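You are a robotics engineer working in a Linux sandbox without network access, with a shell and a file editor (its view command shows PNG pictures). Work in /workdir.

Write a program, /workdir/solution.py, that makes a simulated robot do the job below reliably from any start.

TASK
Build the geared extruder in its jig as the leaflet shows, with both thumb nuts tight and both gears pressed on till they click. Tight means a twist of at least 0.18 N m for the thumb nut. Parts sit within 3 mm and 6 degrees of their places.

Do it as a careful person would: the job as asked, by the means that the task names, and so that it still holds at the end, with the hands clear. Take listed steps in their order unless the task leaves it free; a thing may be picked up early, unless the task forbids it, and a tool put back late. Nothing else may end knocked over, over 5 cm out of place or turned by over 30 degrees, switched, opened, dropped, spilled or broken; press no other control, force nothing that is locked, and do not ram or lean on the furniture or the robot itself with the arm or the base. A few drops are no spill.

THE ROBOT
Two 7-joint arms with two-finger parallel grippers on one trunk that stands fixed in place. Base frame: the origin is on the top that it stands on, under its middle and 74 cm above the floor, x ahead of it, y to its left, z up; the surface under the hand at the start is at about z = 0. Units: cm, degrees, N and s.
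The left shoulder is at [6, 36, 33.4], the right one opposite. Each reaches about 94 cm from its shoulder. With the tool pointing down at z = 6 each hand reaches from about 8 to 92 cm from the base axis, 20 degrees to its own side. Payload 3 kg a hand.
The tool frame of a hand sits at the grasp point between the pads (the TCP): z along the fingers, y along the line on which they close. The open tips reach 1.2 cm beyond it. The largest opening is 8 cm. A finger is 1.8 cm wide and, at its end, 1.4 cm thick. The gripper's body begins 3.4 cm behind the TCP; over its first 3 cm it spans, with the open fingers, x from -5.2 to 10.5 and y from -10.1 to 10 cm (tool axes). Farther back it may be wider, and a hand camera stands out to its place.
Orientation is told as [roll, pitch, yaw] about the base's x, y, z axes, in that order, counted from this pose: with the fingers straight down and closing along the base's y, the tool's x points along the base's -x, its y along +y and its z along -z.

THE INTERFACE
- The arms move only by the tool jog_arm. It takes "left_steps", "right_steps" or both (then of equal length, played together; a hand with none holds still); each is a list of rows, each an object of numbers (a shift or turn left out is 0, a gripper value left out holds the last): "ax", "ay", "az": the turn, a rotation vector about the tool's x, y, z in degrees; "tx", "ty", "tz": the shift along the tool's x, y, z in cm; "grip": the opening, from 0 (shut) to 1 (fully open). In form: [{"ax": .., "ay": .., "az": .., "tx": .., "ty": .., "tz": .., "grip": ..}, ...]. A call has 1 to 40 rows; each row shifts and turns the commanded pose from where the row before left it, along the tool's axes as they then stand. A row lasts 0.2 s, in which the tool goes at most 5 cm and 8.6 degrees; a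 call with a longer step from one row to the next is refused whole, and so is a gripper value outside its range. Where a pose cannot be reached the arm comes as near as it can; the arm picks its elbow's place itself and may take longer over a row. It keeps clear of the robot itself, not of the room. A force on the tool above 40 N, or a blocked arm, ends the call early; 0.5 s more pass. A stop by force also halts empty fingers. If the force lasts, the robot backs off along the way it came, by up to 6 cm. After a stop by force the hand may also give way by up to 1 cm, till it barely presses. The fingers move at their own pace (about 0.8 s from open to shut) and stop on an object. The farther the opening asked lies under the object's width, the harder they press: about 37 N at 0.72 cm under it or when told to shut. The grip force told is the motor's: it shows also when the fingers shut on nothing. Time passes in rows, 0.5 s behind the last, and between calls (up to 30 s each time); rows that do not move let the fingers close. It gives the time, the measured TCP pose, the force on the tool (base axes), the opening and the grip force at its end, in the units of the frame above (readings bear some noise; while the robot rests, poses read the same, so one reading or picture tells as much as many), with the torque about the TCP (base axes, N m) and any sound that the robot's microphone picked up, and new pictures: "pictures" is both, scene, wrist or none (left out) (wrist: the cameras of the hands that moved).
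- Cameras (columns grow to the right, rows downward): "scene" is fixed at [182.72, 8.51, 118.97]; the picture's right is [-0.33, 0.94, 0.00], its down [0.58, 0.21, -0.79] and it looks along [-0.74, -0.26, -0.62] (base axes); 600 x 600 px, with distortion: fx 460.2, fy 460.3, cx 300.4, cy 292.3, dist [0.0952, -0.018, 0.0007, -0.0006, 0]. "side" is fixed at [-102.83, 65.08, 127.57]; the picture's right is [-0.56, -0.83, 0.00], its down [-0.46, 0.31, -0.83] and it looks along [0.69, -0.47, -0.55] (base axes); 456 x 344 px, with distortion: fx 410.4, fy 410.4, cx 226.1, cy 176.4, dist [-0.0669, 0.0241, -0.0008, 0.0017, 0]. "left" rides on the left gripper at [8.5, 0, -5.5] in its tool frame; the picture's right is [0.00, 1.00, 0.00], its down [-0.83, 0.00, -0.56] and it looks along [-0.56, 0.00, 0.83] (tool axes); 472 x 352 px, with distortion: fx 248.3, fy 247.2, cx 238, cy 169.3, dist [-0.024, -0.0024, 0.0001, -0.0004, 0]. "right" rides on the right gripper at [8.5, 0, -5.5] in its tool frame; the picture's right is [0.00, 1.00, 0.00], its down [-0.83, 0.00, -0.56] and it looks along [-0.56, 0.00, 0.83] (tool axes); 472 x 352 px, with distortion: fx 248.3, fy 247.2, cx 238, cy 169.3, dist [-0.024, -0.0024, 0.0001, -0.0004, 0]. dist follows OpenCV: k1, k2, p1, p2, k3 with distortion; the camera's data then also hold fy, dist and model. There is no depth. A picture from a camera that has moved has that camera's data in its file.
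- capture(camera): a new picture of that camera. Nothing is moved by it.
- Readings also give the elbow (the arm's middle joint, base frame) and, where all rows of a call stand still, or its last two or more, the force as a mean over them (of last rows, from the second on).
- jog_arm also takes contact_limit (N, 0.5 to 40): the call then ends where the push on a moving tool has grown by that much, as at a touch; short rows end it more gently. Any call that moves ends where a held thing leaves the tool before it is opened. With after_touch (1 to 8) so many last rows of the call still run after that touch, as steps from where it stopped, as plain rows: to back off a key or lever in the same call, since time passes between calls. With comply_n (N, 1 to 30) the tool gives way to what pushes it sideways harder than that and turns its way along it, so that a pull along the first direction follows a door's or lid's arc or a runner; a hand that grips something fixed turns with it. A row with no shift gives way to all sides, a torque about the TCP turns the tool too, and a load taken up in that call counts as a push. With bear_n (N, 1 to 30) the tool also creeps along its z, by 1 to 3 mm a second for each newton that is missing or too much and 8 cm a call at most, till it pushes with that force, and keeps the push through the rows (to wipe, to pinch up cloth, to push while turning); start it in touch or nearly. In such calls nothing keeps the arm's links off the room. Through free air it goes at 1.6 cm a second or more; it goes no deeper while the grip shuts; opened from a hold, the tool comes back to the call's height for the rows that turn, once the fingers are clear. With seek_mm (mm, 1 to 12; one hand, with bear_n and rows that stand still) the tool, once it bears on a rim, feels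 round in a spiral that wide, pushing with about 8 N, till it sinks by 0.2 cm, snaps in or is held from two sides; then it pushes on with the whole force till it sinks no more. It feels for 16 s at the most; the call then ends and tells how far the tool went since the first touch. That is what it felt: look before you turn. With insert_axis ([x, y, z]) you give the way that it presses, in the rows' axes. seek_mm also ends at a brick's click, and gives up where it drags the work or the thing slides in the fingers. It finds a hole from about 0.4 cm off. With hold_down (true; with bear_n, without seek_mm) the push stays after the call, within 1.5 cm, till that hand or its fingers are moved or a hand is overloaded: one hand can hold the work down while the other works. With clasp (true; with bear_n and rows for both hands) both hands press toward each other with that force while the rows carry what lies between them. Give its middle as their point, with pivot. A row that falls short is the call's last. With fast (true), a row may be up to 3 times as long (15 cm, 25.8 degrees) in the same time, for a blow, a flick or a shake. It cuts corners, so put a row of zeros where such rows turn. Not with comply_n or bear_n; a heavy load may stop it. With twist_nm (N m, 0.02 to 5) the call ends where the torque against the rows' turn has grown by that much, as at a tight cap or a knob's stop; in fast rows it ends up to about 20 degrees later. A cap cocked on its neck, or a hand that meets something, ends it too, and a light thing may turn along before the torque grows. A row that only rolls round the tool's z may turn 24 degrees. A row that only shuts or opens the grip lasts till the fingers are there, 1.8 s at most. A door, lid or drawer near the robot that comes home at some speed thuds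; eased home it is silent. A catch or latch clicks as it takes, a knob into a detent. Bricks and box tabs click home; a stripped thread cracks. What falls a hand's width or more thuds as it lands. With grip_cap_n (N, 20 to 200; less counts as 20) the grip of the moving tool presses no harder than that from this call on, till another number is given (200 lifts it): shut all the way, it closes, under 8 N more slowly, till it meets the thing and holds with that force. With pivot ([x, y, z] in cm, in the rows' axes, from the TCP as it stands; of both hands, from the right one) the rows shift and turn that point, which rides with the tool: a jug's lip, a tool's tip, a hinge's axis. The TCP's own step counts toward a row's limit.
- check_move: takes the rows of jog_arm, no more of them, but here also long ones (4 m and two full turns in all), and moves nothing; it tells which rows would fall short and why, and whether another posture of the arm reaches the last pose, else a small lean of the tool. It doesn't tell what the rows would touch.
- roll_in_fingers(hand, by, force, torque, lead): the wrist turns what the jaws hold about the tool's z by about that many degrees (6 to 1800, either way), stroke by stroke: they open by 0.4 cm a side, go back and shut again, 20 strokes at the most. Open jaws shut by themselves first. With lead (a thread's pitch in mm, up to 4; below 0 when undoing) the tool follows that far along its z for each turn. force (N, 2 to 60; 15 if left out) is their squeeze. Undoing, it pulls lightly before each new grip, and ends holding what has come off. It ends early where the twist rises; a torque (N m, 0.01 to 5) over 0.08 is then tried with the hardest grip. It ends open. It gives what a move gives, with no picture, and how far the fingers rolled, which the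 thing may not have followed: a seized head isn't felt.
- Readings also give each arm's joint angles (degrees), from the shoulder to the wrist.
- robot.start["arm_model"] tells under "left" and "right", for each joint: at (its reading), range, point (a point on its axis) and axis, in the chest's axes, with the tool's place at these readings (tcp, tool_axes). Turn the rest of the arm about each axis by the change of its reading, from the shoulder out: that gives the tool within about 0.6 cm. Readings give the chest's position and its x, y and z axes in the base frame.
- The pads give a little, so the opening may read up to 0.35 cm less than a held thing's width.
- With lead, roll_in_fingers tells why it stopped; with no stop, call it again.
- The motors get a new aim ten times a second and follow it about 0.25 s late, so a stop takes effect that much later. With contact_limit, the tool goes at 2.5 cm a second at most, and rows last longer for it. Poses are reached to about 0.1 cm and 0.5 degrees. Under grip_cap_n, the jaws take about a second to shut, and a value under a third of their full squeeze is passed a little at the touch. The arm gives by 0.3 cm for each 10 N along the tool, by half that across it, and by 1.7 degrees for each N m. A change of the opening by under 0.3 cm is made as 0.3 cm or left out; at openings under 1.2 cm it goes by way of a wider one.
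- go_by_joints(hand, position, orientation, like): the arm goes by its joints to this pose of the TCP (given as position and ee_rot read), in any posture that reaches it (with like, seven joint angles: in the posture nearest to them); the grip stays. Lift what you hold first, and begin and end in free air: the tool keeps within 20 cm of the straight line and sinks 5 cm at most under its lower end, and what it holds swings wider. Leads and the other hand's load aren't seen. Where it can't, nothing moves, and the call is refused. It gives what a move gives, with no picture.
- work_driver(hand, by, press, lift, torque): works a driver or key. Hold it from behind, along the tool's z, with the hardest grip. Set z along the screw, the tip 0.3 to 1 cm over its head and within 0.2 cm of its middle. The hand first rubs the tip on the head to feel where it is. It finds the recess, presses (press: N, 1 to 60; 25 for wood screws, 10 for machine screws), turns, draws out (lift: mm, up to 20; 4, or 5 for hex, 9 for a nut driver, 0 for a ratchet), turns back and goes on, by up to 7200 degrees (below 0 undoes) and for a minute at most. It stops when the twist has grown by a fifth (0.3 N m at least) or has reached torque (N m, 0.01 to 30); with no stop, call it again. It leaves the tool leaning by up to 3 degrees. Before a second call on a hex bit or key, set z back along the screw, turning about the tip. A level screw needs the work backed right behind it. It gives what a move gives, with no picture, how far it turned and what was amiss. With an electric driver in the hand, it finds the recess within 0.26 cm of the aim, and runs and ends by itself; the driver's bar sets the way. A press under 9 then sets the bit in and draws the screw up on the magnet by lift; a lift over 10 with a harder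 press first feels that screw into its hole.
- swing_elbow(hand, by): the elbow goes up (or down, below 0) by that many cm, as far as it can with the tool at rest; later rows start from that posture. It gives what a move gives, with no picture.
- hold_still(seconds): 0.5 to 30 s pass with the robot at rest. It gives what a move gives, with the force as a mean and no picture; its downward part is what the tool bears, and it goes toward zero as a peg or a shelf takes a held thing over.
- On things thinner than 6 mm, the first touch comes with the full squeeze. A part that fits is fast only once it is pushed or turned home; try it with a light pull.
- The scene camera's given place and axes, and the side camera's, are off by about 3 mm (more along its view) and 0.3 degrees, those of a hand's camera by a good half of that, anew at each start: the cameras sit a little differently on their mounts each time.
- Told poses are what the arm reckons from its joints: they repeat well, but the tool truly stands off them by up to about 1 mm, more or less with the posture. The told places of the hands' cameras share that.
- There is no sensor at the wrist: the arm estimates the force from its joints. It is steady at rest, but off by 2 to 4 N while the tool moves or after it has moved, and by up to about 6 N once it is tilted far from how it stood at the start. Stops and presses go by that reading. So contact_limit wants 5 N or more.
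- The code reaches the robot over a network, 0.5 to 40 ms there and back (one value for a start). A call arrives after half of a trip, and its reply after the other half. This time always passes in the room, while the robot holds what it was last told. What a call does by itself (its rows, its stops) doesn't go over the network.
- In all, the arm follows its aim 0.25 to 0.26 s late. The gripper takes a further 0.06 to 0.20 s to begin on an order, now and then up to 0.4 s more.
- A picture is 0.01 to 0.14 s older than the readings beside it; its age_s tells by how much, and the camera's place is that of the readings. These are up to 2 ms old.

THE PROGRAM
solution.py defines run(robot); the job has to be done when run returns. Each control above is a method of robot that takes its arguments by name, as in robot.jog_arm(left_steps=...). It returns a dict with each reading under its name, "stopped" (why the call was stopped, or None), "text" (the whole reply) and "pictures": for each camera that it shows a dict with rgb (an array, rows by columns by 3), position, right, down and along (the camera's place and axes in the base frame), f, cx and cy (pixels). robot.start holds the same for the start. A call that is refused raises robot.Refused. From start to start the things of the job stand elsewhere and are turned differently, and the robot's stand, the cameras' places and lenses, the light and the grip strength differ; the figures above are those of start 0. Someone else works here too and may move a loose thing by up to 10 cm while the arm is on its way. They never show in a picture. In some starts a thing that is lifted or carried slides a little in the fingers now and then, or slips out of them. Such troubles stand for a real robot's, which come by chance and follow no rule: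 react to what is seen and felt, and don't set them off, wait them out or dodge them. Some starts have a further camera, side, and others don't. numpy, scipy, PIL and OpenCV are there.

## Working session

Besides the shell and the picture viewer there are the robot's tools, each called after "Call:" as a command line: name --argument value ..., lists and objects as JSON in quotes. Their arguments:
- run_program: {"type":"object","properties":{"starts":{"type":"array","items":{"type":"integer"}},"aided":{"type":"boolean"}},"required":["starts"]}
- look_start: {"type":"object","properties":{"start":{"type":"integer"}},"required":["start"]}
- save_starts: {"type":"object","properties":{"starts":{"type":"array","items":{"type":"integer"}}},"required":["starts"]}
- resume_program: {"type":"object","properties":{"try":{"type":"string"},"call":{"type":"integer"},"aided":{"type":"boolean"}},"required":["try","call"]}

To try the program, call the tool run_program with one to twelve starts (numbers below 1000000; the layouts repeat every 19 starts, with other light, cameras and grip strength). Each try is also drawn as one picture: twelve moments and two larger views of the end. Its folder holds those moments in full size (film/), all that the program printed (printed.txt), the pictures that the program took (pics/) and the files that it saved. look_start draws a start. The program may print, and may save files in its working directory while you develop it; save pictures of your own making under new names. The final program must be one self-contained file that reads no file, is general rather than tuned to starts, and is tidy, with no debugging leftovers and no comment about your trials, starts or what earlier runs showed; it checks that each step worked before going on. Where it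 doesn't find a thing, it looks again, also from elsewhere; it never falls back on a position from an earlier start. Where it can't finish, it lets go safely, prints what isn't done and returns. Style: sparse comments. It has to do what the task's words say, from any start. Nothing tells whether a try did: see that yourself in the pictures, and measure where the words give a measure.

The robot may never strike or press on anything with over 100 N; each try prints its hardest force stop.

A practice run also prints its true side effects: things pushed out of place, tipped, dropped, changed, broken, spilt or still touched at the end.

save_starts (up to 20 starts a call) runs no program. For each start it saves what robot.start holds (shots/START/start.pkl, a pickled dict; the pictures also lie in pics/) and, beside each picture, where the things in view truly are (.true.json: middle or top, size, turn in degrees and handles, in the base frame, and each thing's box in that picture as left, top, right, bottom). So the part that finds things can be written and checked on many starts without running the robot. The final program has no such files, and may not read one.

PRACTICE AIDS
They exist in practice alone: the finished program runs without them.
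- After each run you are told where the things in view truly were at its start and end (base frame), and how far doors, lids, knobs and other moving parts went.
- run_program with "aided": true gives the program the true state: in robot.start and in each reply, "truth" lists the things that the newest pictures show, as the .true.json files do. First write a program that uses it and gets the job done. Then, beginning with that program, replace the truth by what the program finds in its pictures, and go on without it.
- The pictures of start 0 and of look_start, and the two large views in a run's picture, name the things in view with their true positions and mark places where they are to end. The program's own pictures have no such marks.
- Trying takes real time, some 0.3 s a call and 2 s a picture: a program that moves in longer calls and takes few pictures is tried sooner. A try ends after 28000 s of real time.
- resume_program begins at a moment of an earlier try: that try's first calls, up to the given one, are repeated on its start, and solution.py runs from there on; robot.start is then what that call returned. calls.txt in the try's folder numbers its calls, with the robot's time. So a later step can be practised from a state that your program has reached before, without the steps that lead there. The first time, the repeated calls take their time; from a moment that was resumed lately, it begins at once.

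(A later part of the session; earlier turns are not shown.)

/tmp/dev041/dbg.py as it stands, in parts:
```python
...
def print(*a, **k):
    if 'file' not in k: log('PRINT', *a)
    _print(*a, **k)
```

```bash
cd /workdir; for f in runs/044_start17[4-9]/log.txt runs/044_start18[0-4]/log.txt; do echo $f; awk '/STEP 12/{p=1} /STEP 14/{p=0} p' $f | grep -E "snap|click|bear_n|MISFIT|inserted|STEP" | cut -c1-190; done | head -120
```

```text
runs/044_start174/log.txt
[510 1450] === STEP 12 small gear real 3395
[526 1502] inserted None at [0.01 -0.05 0.22] yaw 0.1 tilt 0.3
[533 1513] MISFIT [0.02 0.18 0.] kit [3.21 0.02 5.28] yaw -0.1 tilt 0.0
[539 1532] {'bear_n': 30} {'heard': 'snap'} p [51.06 6.08 9.3] F [-8.0 -7.4 30.6] Tz 0.0 gap 0.0
[540 1534] {'bear_n': 1} p [50.96 5.95 9.3] F [1.5 -0.3 0.9] Tz -0.01 gap 0.0
[546 1544] MISFIT [0.07 0.08 0.] kit [3.27 0. 5.18] yaw -0.0 tilt 0.0
[546 1544] === STEP 13 large gear real 3551
[581 1632] inserted None at [-0. 0.08 0.22] yaw 0.0 tilt 0.2
[588 1643] MISFIT [0.06 0.25 0.] kit [-1.25 -0. 5.35] yaw -0.1 tilt 0.0
[594 1660] {'bear_n': 30} {'heard': 'snap'} p [46.67 6.01 9.28] F [-6.9 -9.0 30.8] Tz 0.12 gap 1.23
[595 1662] {'bear_n': 1} p [46.5 5.9 9.3] F [0.0 -0.3 1.0] Tz 0.06 gap 1.17
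[601 1672] MISFIT [0.03 0.13 0.] kit [-1.24 -0.03 5.23] yaw -0.2 tilt 0.0
runs/044_start175/log.txt
[457 1231] === STEP 12 small gear real 3057
[473 1295] inserted None at [0.03 0.02 0.22] yaw 0.0 tilt 0.3
[480 1307] MISFIT [0.01 0.2 0.] kit [3.19 -0.05 5.3] yaw -0.3 tilt 0.0
[485 1321] {'bear_n': 21} {'heard': 'snap'} p [51.08 5.87 9.26] F [-7.1 3.1 22.4] Tz -0.07 gap 0.0
[486 1323] {'bear_n': 30} p [51.12 5.85 9.26] F [-10.2 5.1 29.4] Tz -0.05 gap 0.0
[487 1326] {'bear_n': 1} p [50.99 5.99 9.28] F [-1.4 -0.4 2.2] Tz -0.05 gap 0.0
[493 1336] MISFIT [0.07 0.11 0.] kit [3.25 -0.03 5.21] yaw -0.1 tilt 0.0
[493 1336] === STEP 13 large gear real 3259
[510 1384] {'bear_n': 9 'seek_mm': 3} SANK {' since the first touch': [-0.24 0.06 0.03]} p [46.28 5.93 8.4] F [1.4 1.2 -0.1] Tz -0.09 gap 2.3
[510 1384] inserted None at [-0.12 0.01 0.11] yaw 1.3 tilt 1.0
[517 1397] MISFIT [0.05 0.24 0.] kit [-1.27 -0.06 5.34] yaw 1.6 tilt 0.0
[522 1411] {'bear_n': 21} {'heard': 'snap'} p [46.53 5.87 9.25] F [-3.7 4.1 21.1] Tz 0.07 gap 1.25
[523 1413] {'bear_n': 30} p [46.55 5.86 9.25] F [-4.7 4.5 29.8] Tz 0.08 gap 1.25
[524 1415] {'bear_n': 1} p [46.44 5.9 9.26] F [-1.3 0.0 0.1] Tz 0.07 gap 1.22
[530 1425] MISFIT [0.06 0.12 0.] kit [-1.27 -0.04 5.22] yaw 1.5 tilt 0.0
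runs/044_start176/log.txt
[465 1318] === STEP 12 small gear real 3222
[481 1373] inserted None at [-0.02 -0.01 0.24] yaw -0.3 tilt 0.2
[488 1384] MISFIT [0.02 0.2 0.] kit [3.17 -0.05 5.3] yaw 1.9 tilt 0.0
[494 1401] {'bear_n': 30} {'heard': 'snap'} p [50.96 6.06 9.26] F [-5.2 -7.5 29.8] Tz -0.18 gap 0.0
[495 1404] {'bear_n': 1} p [50.82 5.8 9.24] F [2.4 -1.5 0.6] Tz -0.2 gap 0.0
[501 1414] MISFIT [0.03 0.09 0.] kit [3.19 -0.04 5.19] yaw 1.8 tilt 0.0
[501 1414] === STEP 13 large gear real 3387
[518 1474] {'bear_n': 9 'seek_mm': 3} SANK {' since the first touch': [-0.06 -0.11 -0.85]} p [46.4 5.85 8.4] F [0.9 -0.9 1.7] Tz -0.15 gap 2.16
[518 1474] inserted None at [-0.04 -0.1 0.16] yaw -0.5 tilt 1.2
[525 1485] MISFIT [0.09 0.24 0.] kit [-1.27 -0.13 5.34] yaw 2.9 tilt 0.0
[530 1500] {'bear_n': 21} {'heard': 'snap'} p [46.43 6.1 9.24] F [-3.2 -5.4 20.4] Tz -0.25 gap 1.19
[531 1502] {'bear_n': 30} p [46.46 6.12 9.24] F [-4.5 -6.4 28.3] Tz -0.3 gap 1.19
[532 1504] {'bear_n': 1} p [46.37 5.99 9.27] F [1.6 -0.3 1.5] Tz -0.24 gap 1.15
[538 1514] MISFIT [0.09 0.13 0.] kit [-1.26 -0.12 5.23] yaw 2.7 tilt 0.0
runs/044_start177/log.txt
[510 1396] === STEP 12 small gear real 3294
[527 1453] {'bear_n': 9 'seek_mm': 3} SANK {' since the first touch': [0.05 0.03 -1.68]} p [50.78 5.93 8.39] F [-1.7 -0.2 2.1] Tz -0.03 gap 1.35
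[527 1453] inserted None at [0.05 0.03 0.11] yaw 0.2 tilt 0.3
[534 1464] MISFIT [0.03 0.17 0.] kit [3.16 -0.09 5.27] yaw -7.2 tilt 0.0
[539 1479] {'bear_n': 21} {'heard': 'snap'} p [50.82 5.88 9.23] F [-7.4 2.3 21.5] Tz -0.08 gap 0.0
[540 1481] {'bear_n': 30} p [50.88 5.88 9.24] F [-8.6 5.4 30.4] Tz -0.1 gap 0.0
[541 1484] {'bear_n': 1} p [50.72 5.91 9.25] F [-2.3 -0.5 3.1] Tz -0.08 gap 0.0
[547 1494] MISFIT [0.05 0.05 0.] kit [3.2 -0.07 5.15] yaw 25.5 tilt 0.0
[547 1494] === STEP 13 large gear real 3480
[563 1545] inserted None at [0. 0.01 0.24] yaw 0.2 tilt 0.1
[570 1556] MISFIT [0.01 0.2 0.] kit [-1.34 -0.01 5.3] yaw 2.5 tilt 0.0
[574 1568] {'bear_n': 12} {'heard': 'snap'} p [46.4 5.96 9.26] F [-4.2 2.6 12.3] Tz 0.17 gap 1.2
[576 1573] {'bear_n': 30} p [46.5 5.9 9.24] F [-5.7 7.3 28.7] Tz 0.12 gap 1.2
[577 1575] {'bear_n': 1} p [46.31 5.92 9.24] F [-1.4 0.9 0.3] Tz 0.08 gap 1.17
[583 1585] MISFIT [0.05 0.07 0.] kit [-1.28 -0.01 5.17] yaw 2.4 tilt 0.0
runs/044_start178/log.txt
[462 1189] === STEP 12 small gear real 2751
[480 1268] inserted None at [0.05 0.05 0.21] yaw 0.1 tilt 0.1
[487 1279] MISFIT [0.01 0.19 0.] kit [3.18 0.08 5.29] yaw -0.7 tilt 0.0
[492 1294] {'bear_n': 21} {'heard': 'snap'} p [50.88 6.04 9.27] F [-0.9 2.1 21.2] Tz -0.04 gap 0.0
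[493 1296] {'bear_n': 30} p [50.93 5.99 9.27] F [-4.3 4.0 31.0] Tz -0.03 gap 0.0
[494 1299] {'bear_n': 1} p [50.83 6.14 9.37] F [1.2 -1.5 1.0] Tz -0.14 gap 0.0
[500 1309] MISFIT [0.06 0.08 0.] kit [3.22 0.05 5.18] yaw -0.7 tilt 0.0
[500 1309] === STEP 13 large gear real 2954
[535 1396] inserted None at [0.07 -0.03 0.33] yaw 0.2 tilt 0.2
[542 1408] MISFIT [0.04 0.2 0.01] kit [-1.22 0.07 5.3] yaw 0.6 tilt 0.0
[547 1422] {'bear_n': 21} {'heard': 'snap'} p [46.53 6.02 9.27] F [-2.3 1.3 19.3] Tz -0.05 gap 1.22
[548 1424] {'bear_n': 30} p [46.58 5.98 9.26] F [-5.6 3.8 31.0] Tz -0.02 gap 1.22
[549 1426] {'bear_n': 1} p [46.47 6.08 9.59] F [1.5 -1.5 2.4] Tz -0.19 gap 1.22
[555 1436] MISFIT [0.02 0.1 0.01] kit [-1.22 0.04 5.2] yaw 0.6 tilt 0.0
runs/044_start179/log.txt
[479 1295] === STEP 12 small gear real 2946
[497 1359] inserted None at [0. 0.03 0.25] yaw -0.1 tilt 0.4
[504 1370] MISFIT [0.03 0.23 0.] kit [3.13 -0.04 5.33] yaw -0.5 tilt 0.0
[510 1388] {'bear_n': 30} {'heard': 'snap'} p [51.01 6.19 9.21] F [-6.3 -6.1 29.8] Tz 0.03 gap 0.0
[511 1390] {'bear_n': 1} p [50.85 6.13 9.23] F [0.3 1.8 2.4] Tz -0.06 gap 0.0
[517 1400] MISFIT [0.06 0.06 0.] kit [3.19 0.03 5.16] yaw -0.7 tilt 0.0
[517 1400] === STEP 13 large gear real 3135
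[533 1448] inserted None at [-0.02 -0.01 0.32] yaw 0.4 tilt 0.2
[540 1460] MISFIT [0.06 0.24 0.] kit [-1.19 -0.05 5.34] yaw 0.7 tilt 0.0
[545 1474] {'bear_n': 21} {'heard': 'snap'} p [46.59 6.27 9.22] F [-7.3 -1.8 20.5] Tz -0.05 gap 1.22
[546 1476] {'bear_n': 30} p [46.61 6.29 9.21] F [-8.1 -4.1 28.8] Tz -0.02 gap 1.22
[547 1478] {'bear_n': 1} p [46.54 6.21 9.23] F [-1.6 1.1 0.6] Tz -0.06 gap 1.22
[553 1488] MISFIT [0.05 0.15 0.] kit [-1.21 -0.05 5.25] yaw 0.6 tilt 0.0
runs/044_start180/log.txt
[472 1253] === STEP 12 small gear real 3001
[488 1309] inserted None at [-0. -0.03 0.22] yaw -0.3 tilt 0.2
[495 1320] MISFIT [0.06 0.19 0.] kit [3.14 -0.07 5.29] yaw -1.1 tilt 0.0
[500 1336] {'bear_n': 21} {'heard': 'snap'} p [50.94 5.96 9.22] F [-2.9 -2.9 20.8] Tz 0.12 gap 0.0
[501 1338] {'bear_n': 30} p [51.01 6.04 9.24] F [-5.6 -3.7 30.5] Tz 0.11 gap 0.0
[502 1340] {'bear_n': 1} p [50.77 5.86 9.34] F [1.9 0.9 0.8] Tz 0.06 gap 0.0
[508 1350] MISFIT [0.05 0.08 0.] kit [3.15 -0.02 5.18] yaw -1.3 tilt 0.0
[508 1350] === STEP 13 large gear real 3175
[524 1405] inserted None at [0.02 -0.02 0.27] yaw -0.4 tilt 0.0
[531 1416] MISFIT [0.05 0.24 0.] kit [-1.32 -0.14 5.34] yaw 3.3 tilt 0.0
[536 1430] {'bear_n': 21} {'heard': 'snap'} p [46.53 5.96 9.22] F [-0.8 -1.6 20.4] Tz -0.12 gap 1.2
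[537 1433] {'bear_n': 30} p [46.57 6.0 9.21] F [-1.8 -3.3 30.1] Tz -0.14 gap 1.2
[538 1435] {'bear_n': 1} p [46.46 5.92 9.26] F [1.8 0.7 0.4] Tz -0.1 gap 1.16
[544 1444] MISFIT [0.03 0.11 0.] kit [-1.27 -0.08 5.21] yaw 3.0 tilt 0.0
runs/044_start181/log.txt
[522 1391] === STEP 12 small gear real 3174
[539 1453] {'bear_n': 9 'seek_mm': 3} SANK {' since the first touch': [0.0 0.0 -1.57]} p [50.97 6.07 8.43] F [-0.5 1.0 1.1] Tz 0.27 gap 1.33
[539 1453] inserted None at [-0.01 0.04 0.22] yaw -0.0 tilt 0.1
[546 1465] MISFIT [0.03 0.2 0.] kit [3.19 0.09 5.3] yaw 0.4 tilt 0.0
[551 1483] {'bear_n': 21} {'heard': 'snap'} p [51.09 6.09 9.26] F [-5.4 -5.9 22.4] Tz 0.25 gap 0.0
[552 1486] {'bear_n': 30} p [51.13 6.12 9.26] F [-7.8 -8.3 29.1] Tz 0.27 gap 0.0
[553 1488] {'bear_n': 1} p [50.99 6.04 9.26] F [1.5 0.4 0.3] Tz 0.28 gap 0.0
[559 1498] MISFIT [0.03 0.08 0.] kit [3.2 0.04 5.18] yaw 0.6 tilt 0.0
[559 1498] === STEP 13 large gear real 3385
[589 1574] inserted None at [-0.01 -0.02 0.27] yaw -0.3 tilt 0.4
[596 1585] MISFIT [0.08 0.26 0.] kit [-1.22 -0.03 5.36] yaw -0.5 tilt 0.0
[601 1600] {'bear_n': 21} {'heard': 'snap'} p [46.58 6.19 9.27] F [-5.9 -5.3 22.2] Tz 0.2 gap 1.29
[602 1602] {'bear_n': 30} p [46.59 6.21 9.26] F [-7.4 -5.9 29.9] Tz 0.19 gap 1.33
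[603 1604] {'bear_n': 1} p [46.57 6.12 9.24] F [-1.0 -0.2 1.4] Tz 0.2 gap 1.23
[609 1614] MISFIT [0.09 0.13 0.] kit [-1.25 -0.05 5.23] yaw -0.2 tilt 0.0
```

```bash
cd /workdir; cat > dev/probe_press.py <<'E'
import time
def show(tag, o):
    print(tag, o["left_position"], o["left_ft_force"], o.get("left_mean force"), o.get("heard"), (o["stopped"] or "")[:90])
def run(robot):
    show("start", robot.start)
    time.sleep(DELAY)
    for push in PUSHES:
        show(push, robot.jog_arm(left_steps=[{}] * ROWS, bear_n=push))
E
mkp(){ (echo "DELAY=$1; PUSHES=$2; ROWS=$3"; cat dev/probe_press.py) > solution.py; }; mkp 0 "(21,30,1)" 9
```

```text
(no output)
```

Call:
resume_program --try "053_start224" --call 571 --aided true

```text
start 224: the program ran to its end; ended at 1495 s after 3 calls; force stops 1, the hardest at 82 N; side effects: ex gear is still touched; picture: runs/055_start224/film.png
truly, at the start (base frame, cm): extruder motor middle [40.7, -1.3, 4.0], turned -176.0 degrees; sealed bearing middle [75.7, -3.0, 2.0], turned 180.0 degrees; drive shaft middle [64.2, -3.0, 3.4], turned 180.0 degrees; idler arm middle [73.1, 10.1, 2.0], turned -32.0 degrees; sealed bearing middle [70.2, -3.0, 2.0], turned 180.0 degrees; idler spring middle [65.5, 7.0, 1.4], turned -72.0 degrees; filament guide middle [66.0, -7.8, 1.8], turned 56.0 degrees; cover plate middle [47.7, -9.0, 2.1], turned -180.0 degrees; thumb nut middle [20.4, -15.3, 1.6], turned -149.0 degrees; thumb nut middle [56.6, 12.9, 1.6], turned -156.0 degrees; small gear middle [49.0, -15.0, 1.9], turned 93.0 degrees; large gear middle [20.3, -6.1, 1.9], turned 170.0 degrees; extruder leaflet middle [45.2, -31.1, 13.3], turned 178.0 degrees; extruder frame middle [47.7, 6.0, 3.6], turned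 -180.0 degrees; extruder kit board middle [47.7, -1.5, 1.0], turned -180.0 degrees
truly, at the end (base frame, cm): extruder motor middle [50.9, 5.9, 4.5], turned -90.0 degrees; sealed bearing middle [44.4, 5.9, 4.2], turned 117.0 degrees; drive shaft middle [46.5, 5.9, 5.5], turned 165.0 degrees; idler arm middle [44.1, 6.6, 4.0], turned 178.0 degrees; sealed bearing middle [46.4, 5.9, 3.4], turned 151.0 degrees; idler spring middle [42.3, 7.8, 3.6], turned -180.0 degrees; filament guide middle [45.9, 8.7, 4.0], turned -180.0 degrees; cover plate middle [47.7, 5.9, 5.5], turned -180.0 degrees; thumb nut middle [54.3, 6.0, 6.6], turned -67.0 degrees; thumb nut middle [41.2, 5.9, 6.6], turned -103.0 degrees; small gear middle [50.9, 5.9, 7.0], turned -160.0 degrees; large gear middle [46.5, 5.9, 7.0], turned -70.0 degrees; extruder frame middle [47.7, 5.9, 3.6], turned -180.0 degrees; extruder kit board middle [47.6, -1.5, 1.0], turned -180.0 degrees; extruder leaflet middle [45.2, -31.1, 13.3], turned 178.0 degrees
start [46.44, 5.96, 9.43] [-0.5, 0.3, 11.7] [-0.33, 0.4, 9.6] None 
21 [46.45, 5.97, 9.3] [-0.6, 2.0, 7.3] [-1.21, 0.94, 18.78] snap stopped in row 7 (left hand): the force on the tool passed its limit at 82 N (the readings
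30 [46.56, 5.91, 9.28] [-5.9, 6.0, 28.6] [-5.98, 6.1, 27.73] None 
1 [46.39, 5.98, 9.27] [-0.2, 1.2, 2.4] [-0.25, 1.4, 2.97] None
```

```bash
cd /workdir; cat > dev/mkp.sh <<'E'
#!/bin/bash
(echo "DELAY=$1; PUSHES=$2; ROWS=$3"; cat /workdir/dev/probe_press.py) > /workdir/solution.py
E
chmod +x dev/mkp.sh; dev/mkp.sh 0.037 "(21,30,1)" 9
```

```text
(no output)
```

Call:
resume_program --try "053_start224" --call 571 --aided true

```text
start 224: the program ran to its end; ended at 1495 s after 3 calls; force stops 0; side effects: none; picture: runs/056_start224/film.png
truly, at the start (base frame, cm): extruder motor middle [40.7, -1.3, 4.0], turned -176.0 degrees; sealed bearing middle [75.7, -3.0, 2.0], turned 180.0 degrees; drive shaft middle [64.2, -3.0, 3.4], turned 180.0 degrees; idler arm middle [73.1, 10.1, 2.0], turned -32.0 degrees; sealed bearing middle [70.2, -3.0, 2.0], turned 180.0 degrees; idler spring middle [65.5, 7.0, 1.4], turned -72.0 degrees; filament guide middle [66.0, -7.8, 1.8], turned 56.0 degrees; cover plate middle [47.7, -9.0, 2.1], turned -180.0 degrees; thumb nut middle [20.4, -15.3, 1.6], turned -149.0 degrees; thumb nut middle [56.6, 12.9, 1.6], turned -156.0 degrees; small gear middle [49.0, -15.0, 1.9], turned 93.0 degrees; large gear middle [20.3, -6.1, 1.9], turned 170.0 degrees; extruder leaflet middle [45.2, -31.1, 13.3], turned 178.0 degrees; extruder frame middle [47.7, 6.0, 3.6], turned -180.0 degrees; extruder kit board middle [47.7, -1.5, 1.0], turned -180.0 degrees
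truly, at the end (base frame, cm): extruder motor middle [50.9, 6.0, 4.5], turned -91.0 degrees; sealed bearing middle [44.4, 5.9, 4.2], turned 117.0 degrees; drive shaft middle [46.4, 6.0, 5.5], turned 165.0 degrees; idler arm middle [44.1, 6.6, 4.0], turned 178.0 degrees; idler spring middle [42.3, 7.8, 3.6], turned -180.0 degrees; filament guide middle [45.9, 8.7, 4.0], turned -180.0 degrees; cover plate middle [47.7, 5.9, 5.5], turned -180.0 degrees; thumb nut middle [54.3, 6.0, 6.6], turned -67.0 degrees; thumb nut middle [41.2, 5.9, 6.6], turned -103.0 degrees; small gear middle [50.9, 5.9, 7.0], turned -161.0 degrees; large gear middle [46.4, 6.0, 7.0], turned -70.0 degrees; extruder frame middle [47.7, 5.9, 3.6], turned -180.0 degrees; extruder kit board middle [47.6, -1.5, 1.0], turned -180.0 degrees; extruder leaflet middle [45.2, -31.1, 13.3], turned 178.0 degrees
start [46.44, 5.96, 9.43] [-0.5, 0.3, 11.7] [-0.33, 0.4, 9.6] None 
21 [46.44, 5.94, 9.25] [-0.6, 2.3, 20.0] [-1.17, 1.7, 19.29] snap 
30 [46.49, 5.91, 9.25] [-2.0, 4.2, 30.1] [-2.25, 4.34, 29.75] None 
1 [46.35, 6.05, 9.28] [1.3, 0.7, 0.9] [1.14, 0.4, 2.87] None
```

```bash
cd /workdir; dev/mkp.sh 0.011 "(21,30,1)" 9; head -1 solution.py
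```

```text
DELAY=0.011; PUSHES=(21,30,1); ROWS=9
```

Call:
resume_program --try "053_start224" --call 571 --aided true

```text
start 224: the program ran to its end; ended at 1495 s after 3 calls; force stops 0; side effects: none; picture: runs/057_start224/film.png
truly, at the start (base frame, cm): extruder motor middle [40.7, -1.3, 4.0], turned -176.0 degrees; sealed bearing middle [75.7, -3.0, 2.0], turned 180.0 degrees; drive shaft middle [64.2, -3.0, 3.4], turned 180.0 degrees; idler arm middle [73.1, 10.1, 2.0], turned -32.0 degrees; sealed bearing middle [70.2, -3.0, 2.0], turned 180.0 degrees; idler spring middle [65.5, 7.0, 1.4], turned -72.0 degrees; filament guide middle [66.0, -7.8, 1.8], turned 56.0 degrees; cover plate middle [47.7, -9.0, 2.1], turned -180.0 degrees; thumb nut middle [20.4, -15.3, 1.6], turned -149.0 degrees; thumb nut middle [56.6, 12.9, 1.6], turned -156.0 degrees; small gear middle [49.0, -15.0, 1.9], turned 93.0 degrees; large gear middle [20.3, -6.1, 1.9], turned 170.0 degrees; extruder leaflet middle [45.2, -31.1, 13.3], turned 178.0 degrees; extruder frame middle [47.7, 6.0, 3.6], turned -180.0 degrees; extruder kit board middle [47.7, -1.5, 1.0], turned -180.0 degrees
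truly, at the end (base frame, cm): extruder motor middle [50.9, 6.0, 4.5], turned -91.0 degrees; sealed bearing middle [44.4, 5.9, 4.2], turned 117.0 degrees; drive shaft middle [46.4, 6.0, 5.5], turned 165.0 degrees; idler arm middle [44.1, 6.6, 4.0], turned 178.0 degrees; idler spring middle [42.3, 7.8, 3.6], turned -180.0 degrees; filament guide middle [45.9, 8.7, 4.0], turned -180.0 degrees; cover plate middle [47.7, 5.9, 5.5], turned -180.0 degrees; thumb nut middle [54.3, 6.0, 6.6], turned -67.0 degrees; thumb nut middle [41.2, 5.9, 6.6], turned -103.0 degrees; small gear middle [50.9, 5.9, 7.0], turned -161.0 degrees; large gear middle [46.4, 6.0, 7.0], turned -70.0 degrees; extruder frame middle [47.7, 5.9, 3.6], turned -180.0 degrees; extruder kit board middle [47.6, -1.5, 1.0], turned -180.0 degrees; extruder leaflet middle [45.2, -31.1, 13.3], turned 178.0 degrees
start [46.44, 5.96, 9.43] [-0.5, 0.3, 11.7] [-0.33, 0.4, 9.6] None 
21 [46.45, 5.93, 9.26] [-2.5, 3.0, 21.1] [-2.31, 2.45, 19.78] snap 
30 [46.49, 5.91, 9.25] [-4.4, 4.8, 30.2] [-4.35, 4.4, 29.43] None 
1 [46.33, 6.07, 9.31] [0.7, 0.7, 0.8] [0.2, 0.27, 2.96] None
```

```bash
cd /workdir; cp dev/final053.py.txt solution.py; md5sum solution.py
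```

```text
f96c5ce824c0681285c8e1424c29a70b  solution.py
```

```bash
cd /workdir; md5sum solution.py dev/final053.py.txt runs/053_start236/solution.py; python3 -c "import solution; print(callable(solution.run))"; grep -nE "open\(|pickle|imwrite|\.save\(|truth|time\.sleep" solution.py; grep -n "^import\|^from" solution.py; cat runs/053_start*/printed.txt | sort | uniq -c
```

```text
f96c5ce824c0681285c8e1424c29a70b  solution.py
f96c5ce824c0681285c8e1424c29a70b  dev/final053.py.txt
f96c5ce824c0681285c8e1424c29a70b  runs/053_start236/solution.py
True
2:from collections import namedtuple
3:from functools import lru_cache, partial
4:from itertools import product
6:import cv2
7:import numpy as np
8:from scipy.spatial import ConvexHull
9:from scipy.spatial.transform import Rotation
     12 The extruder is built.
      2 cover plate: it slipped out of the fingers
      1 filament guide: it slipped out of the fingers
      1 idler arm: it slipped out of the fingers
      1 idler arm: the fingers met something beside it
      1 idler bearing: it slipped out of the fingers
      1 large gear: the fingers met something beside it
      1 motor: it slipped out of the fingers
      1 spring: it does not go in
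```

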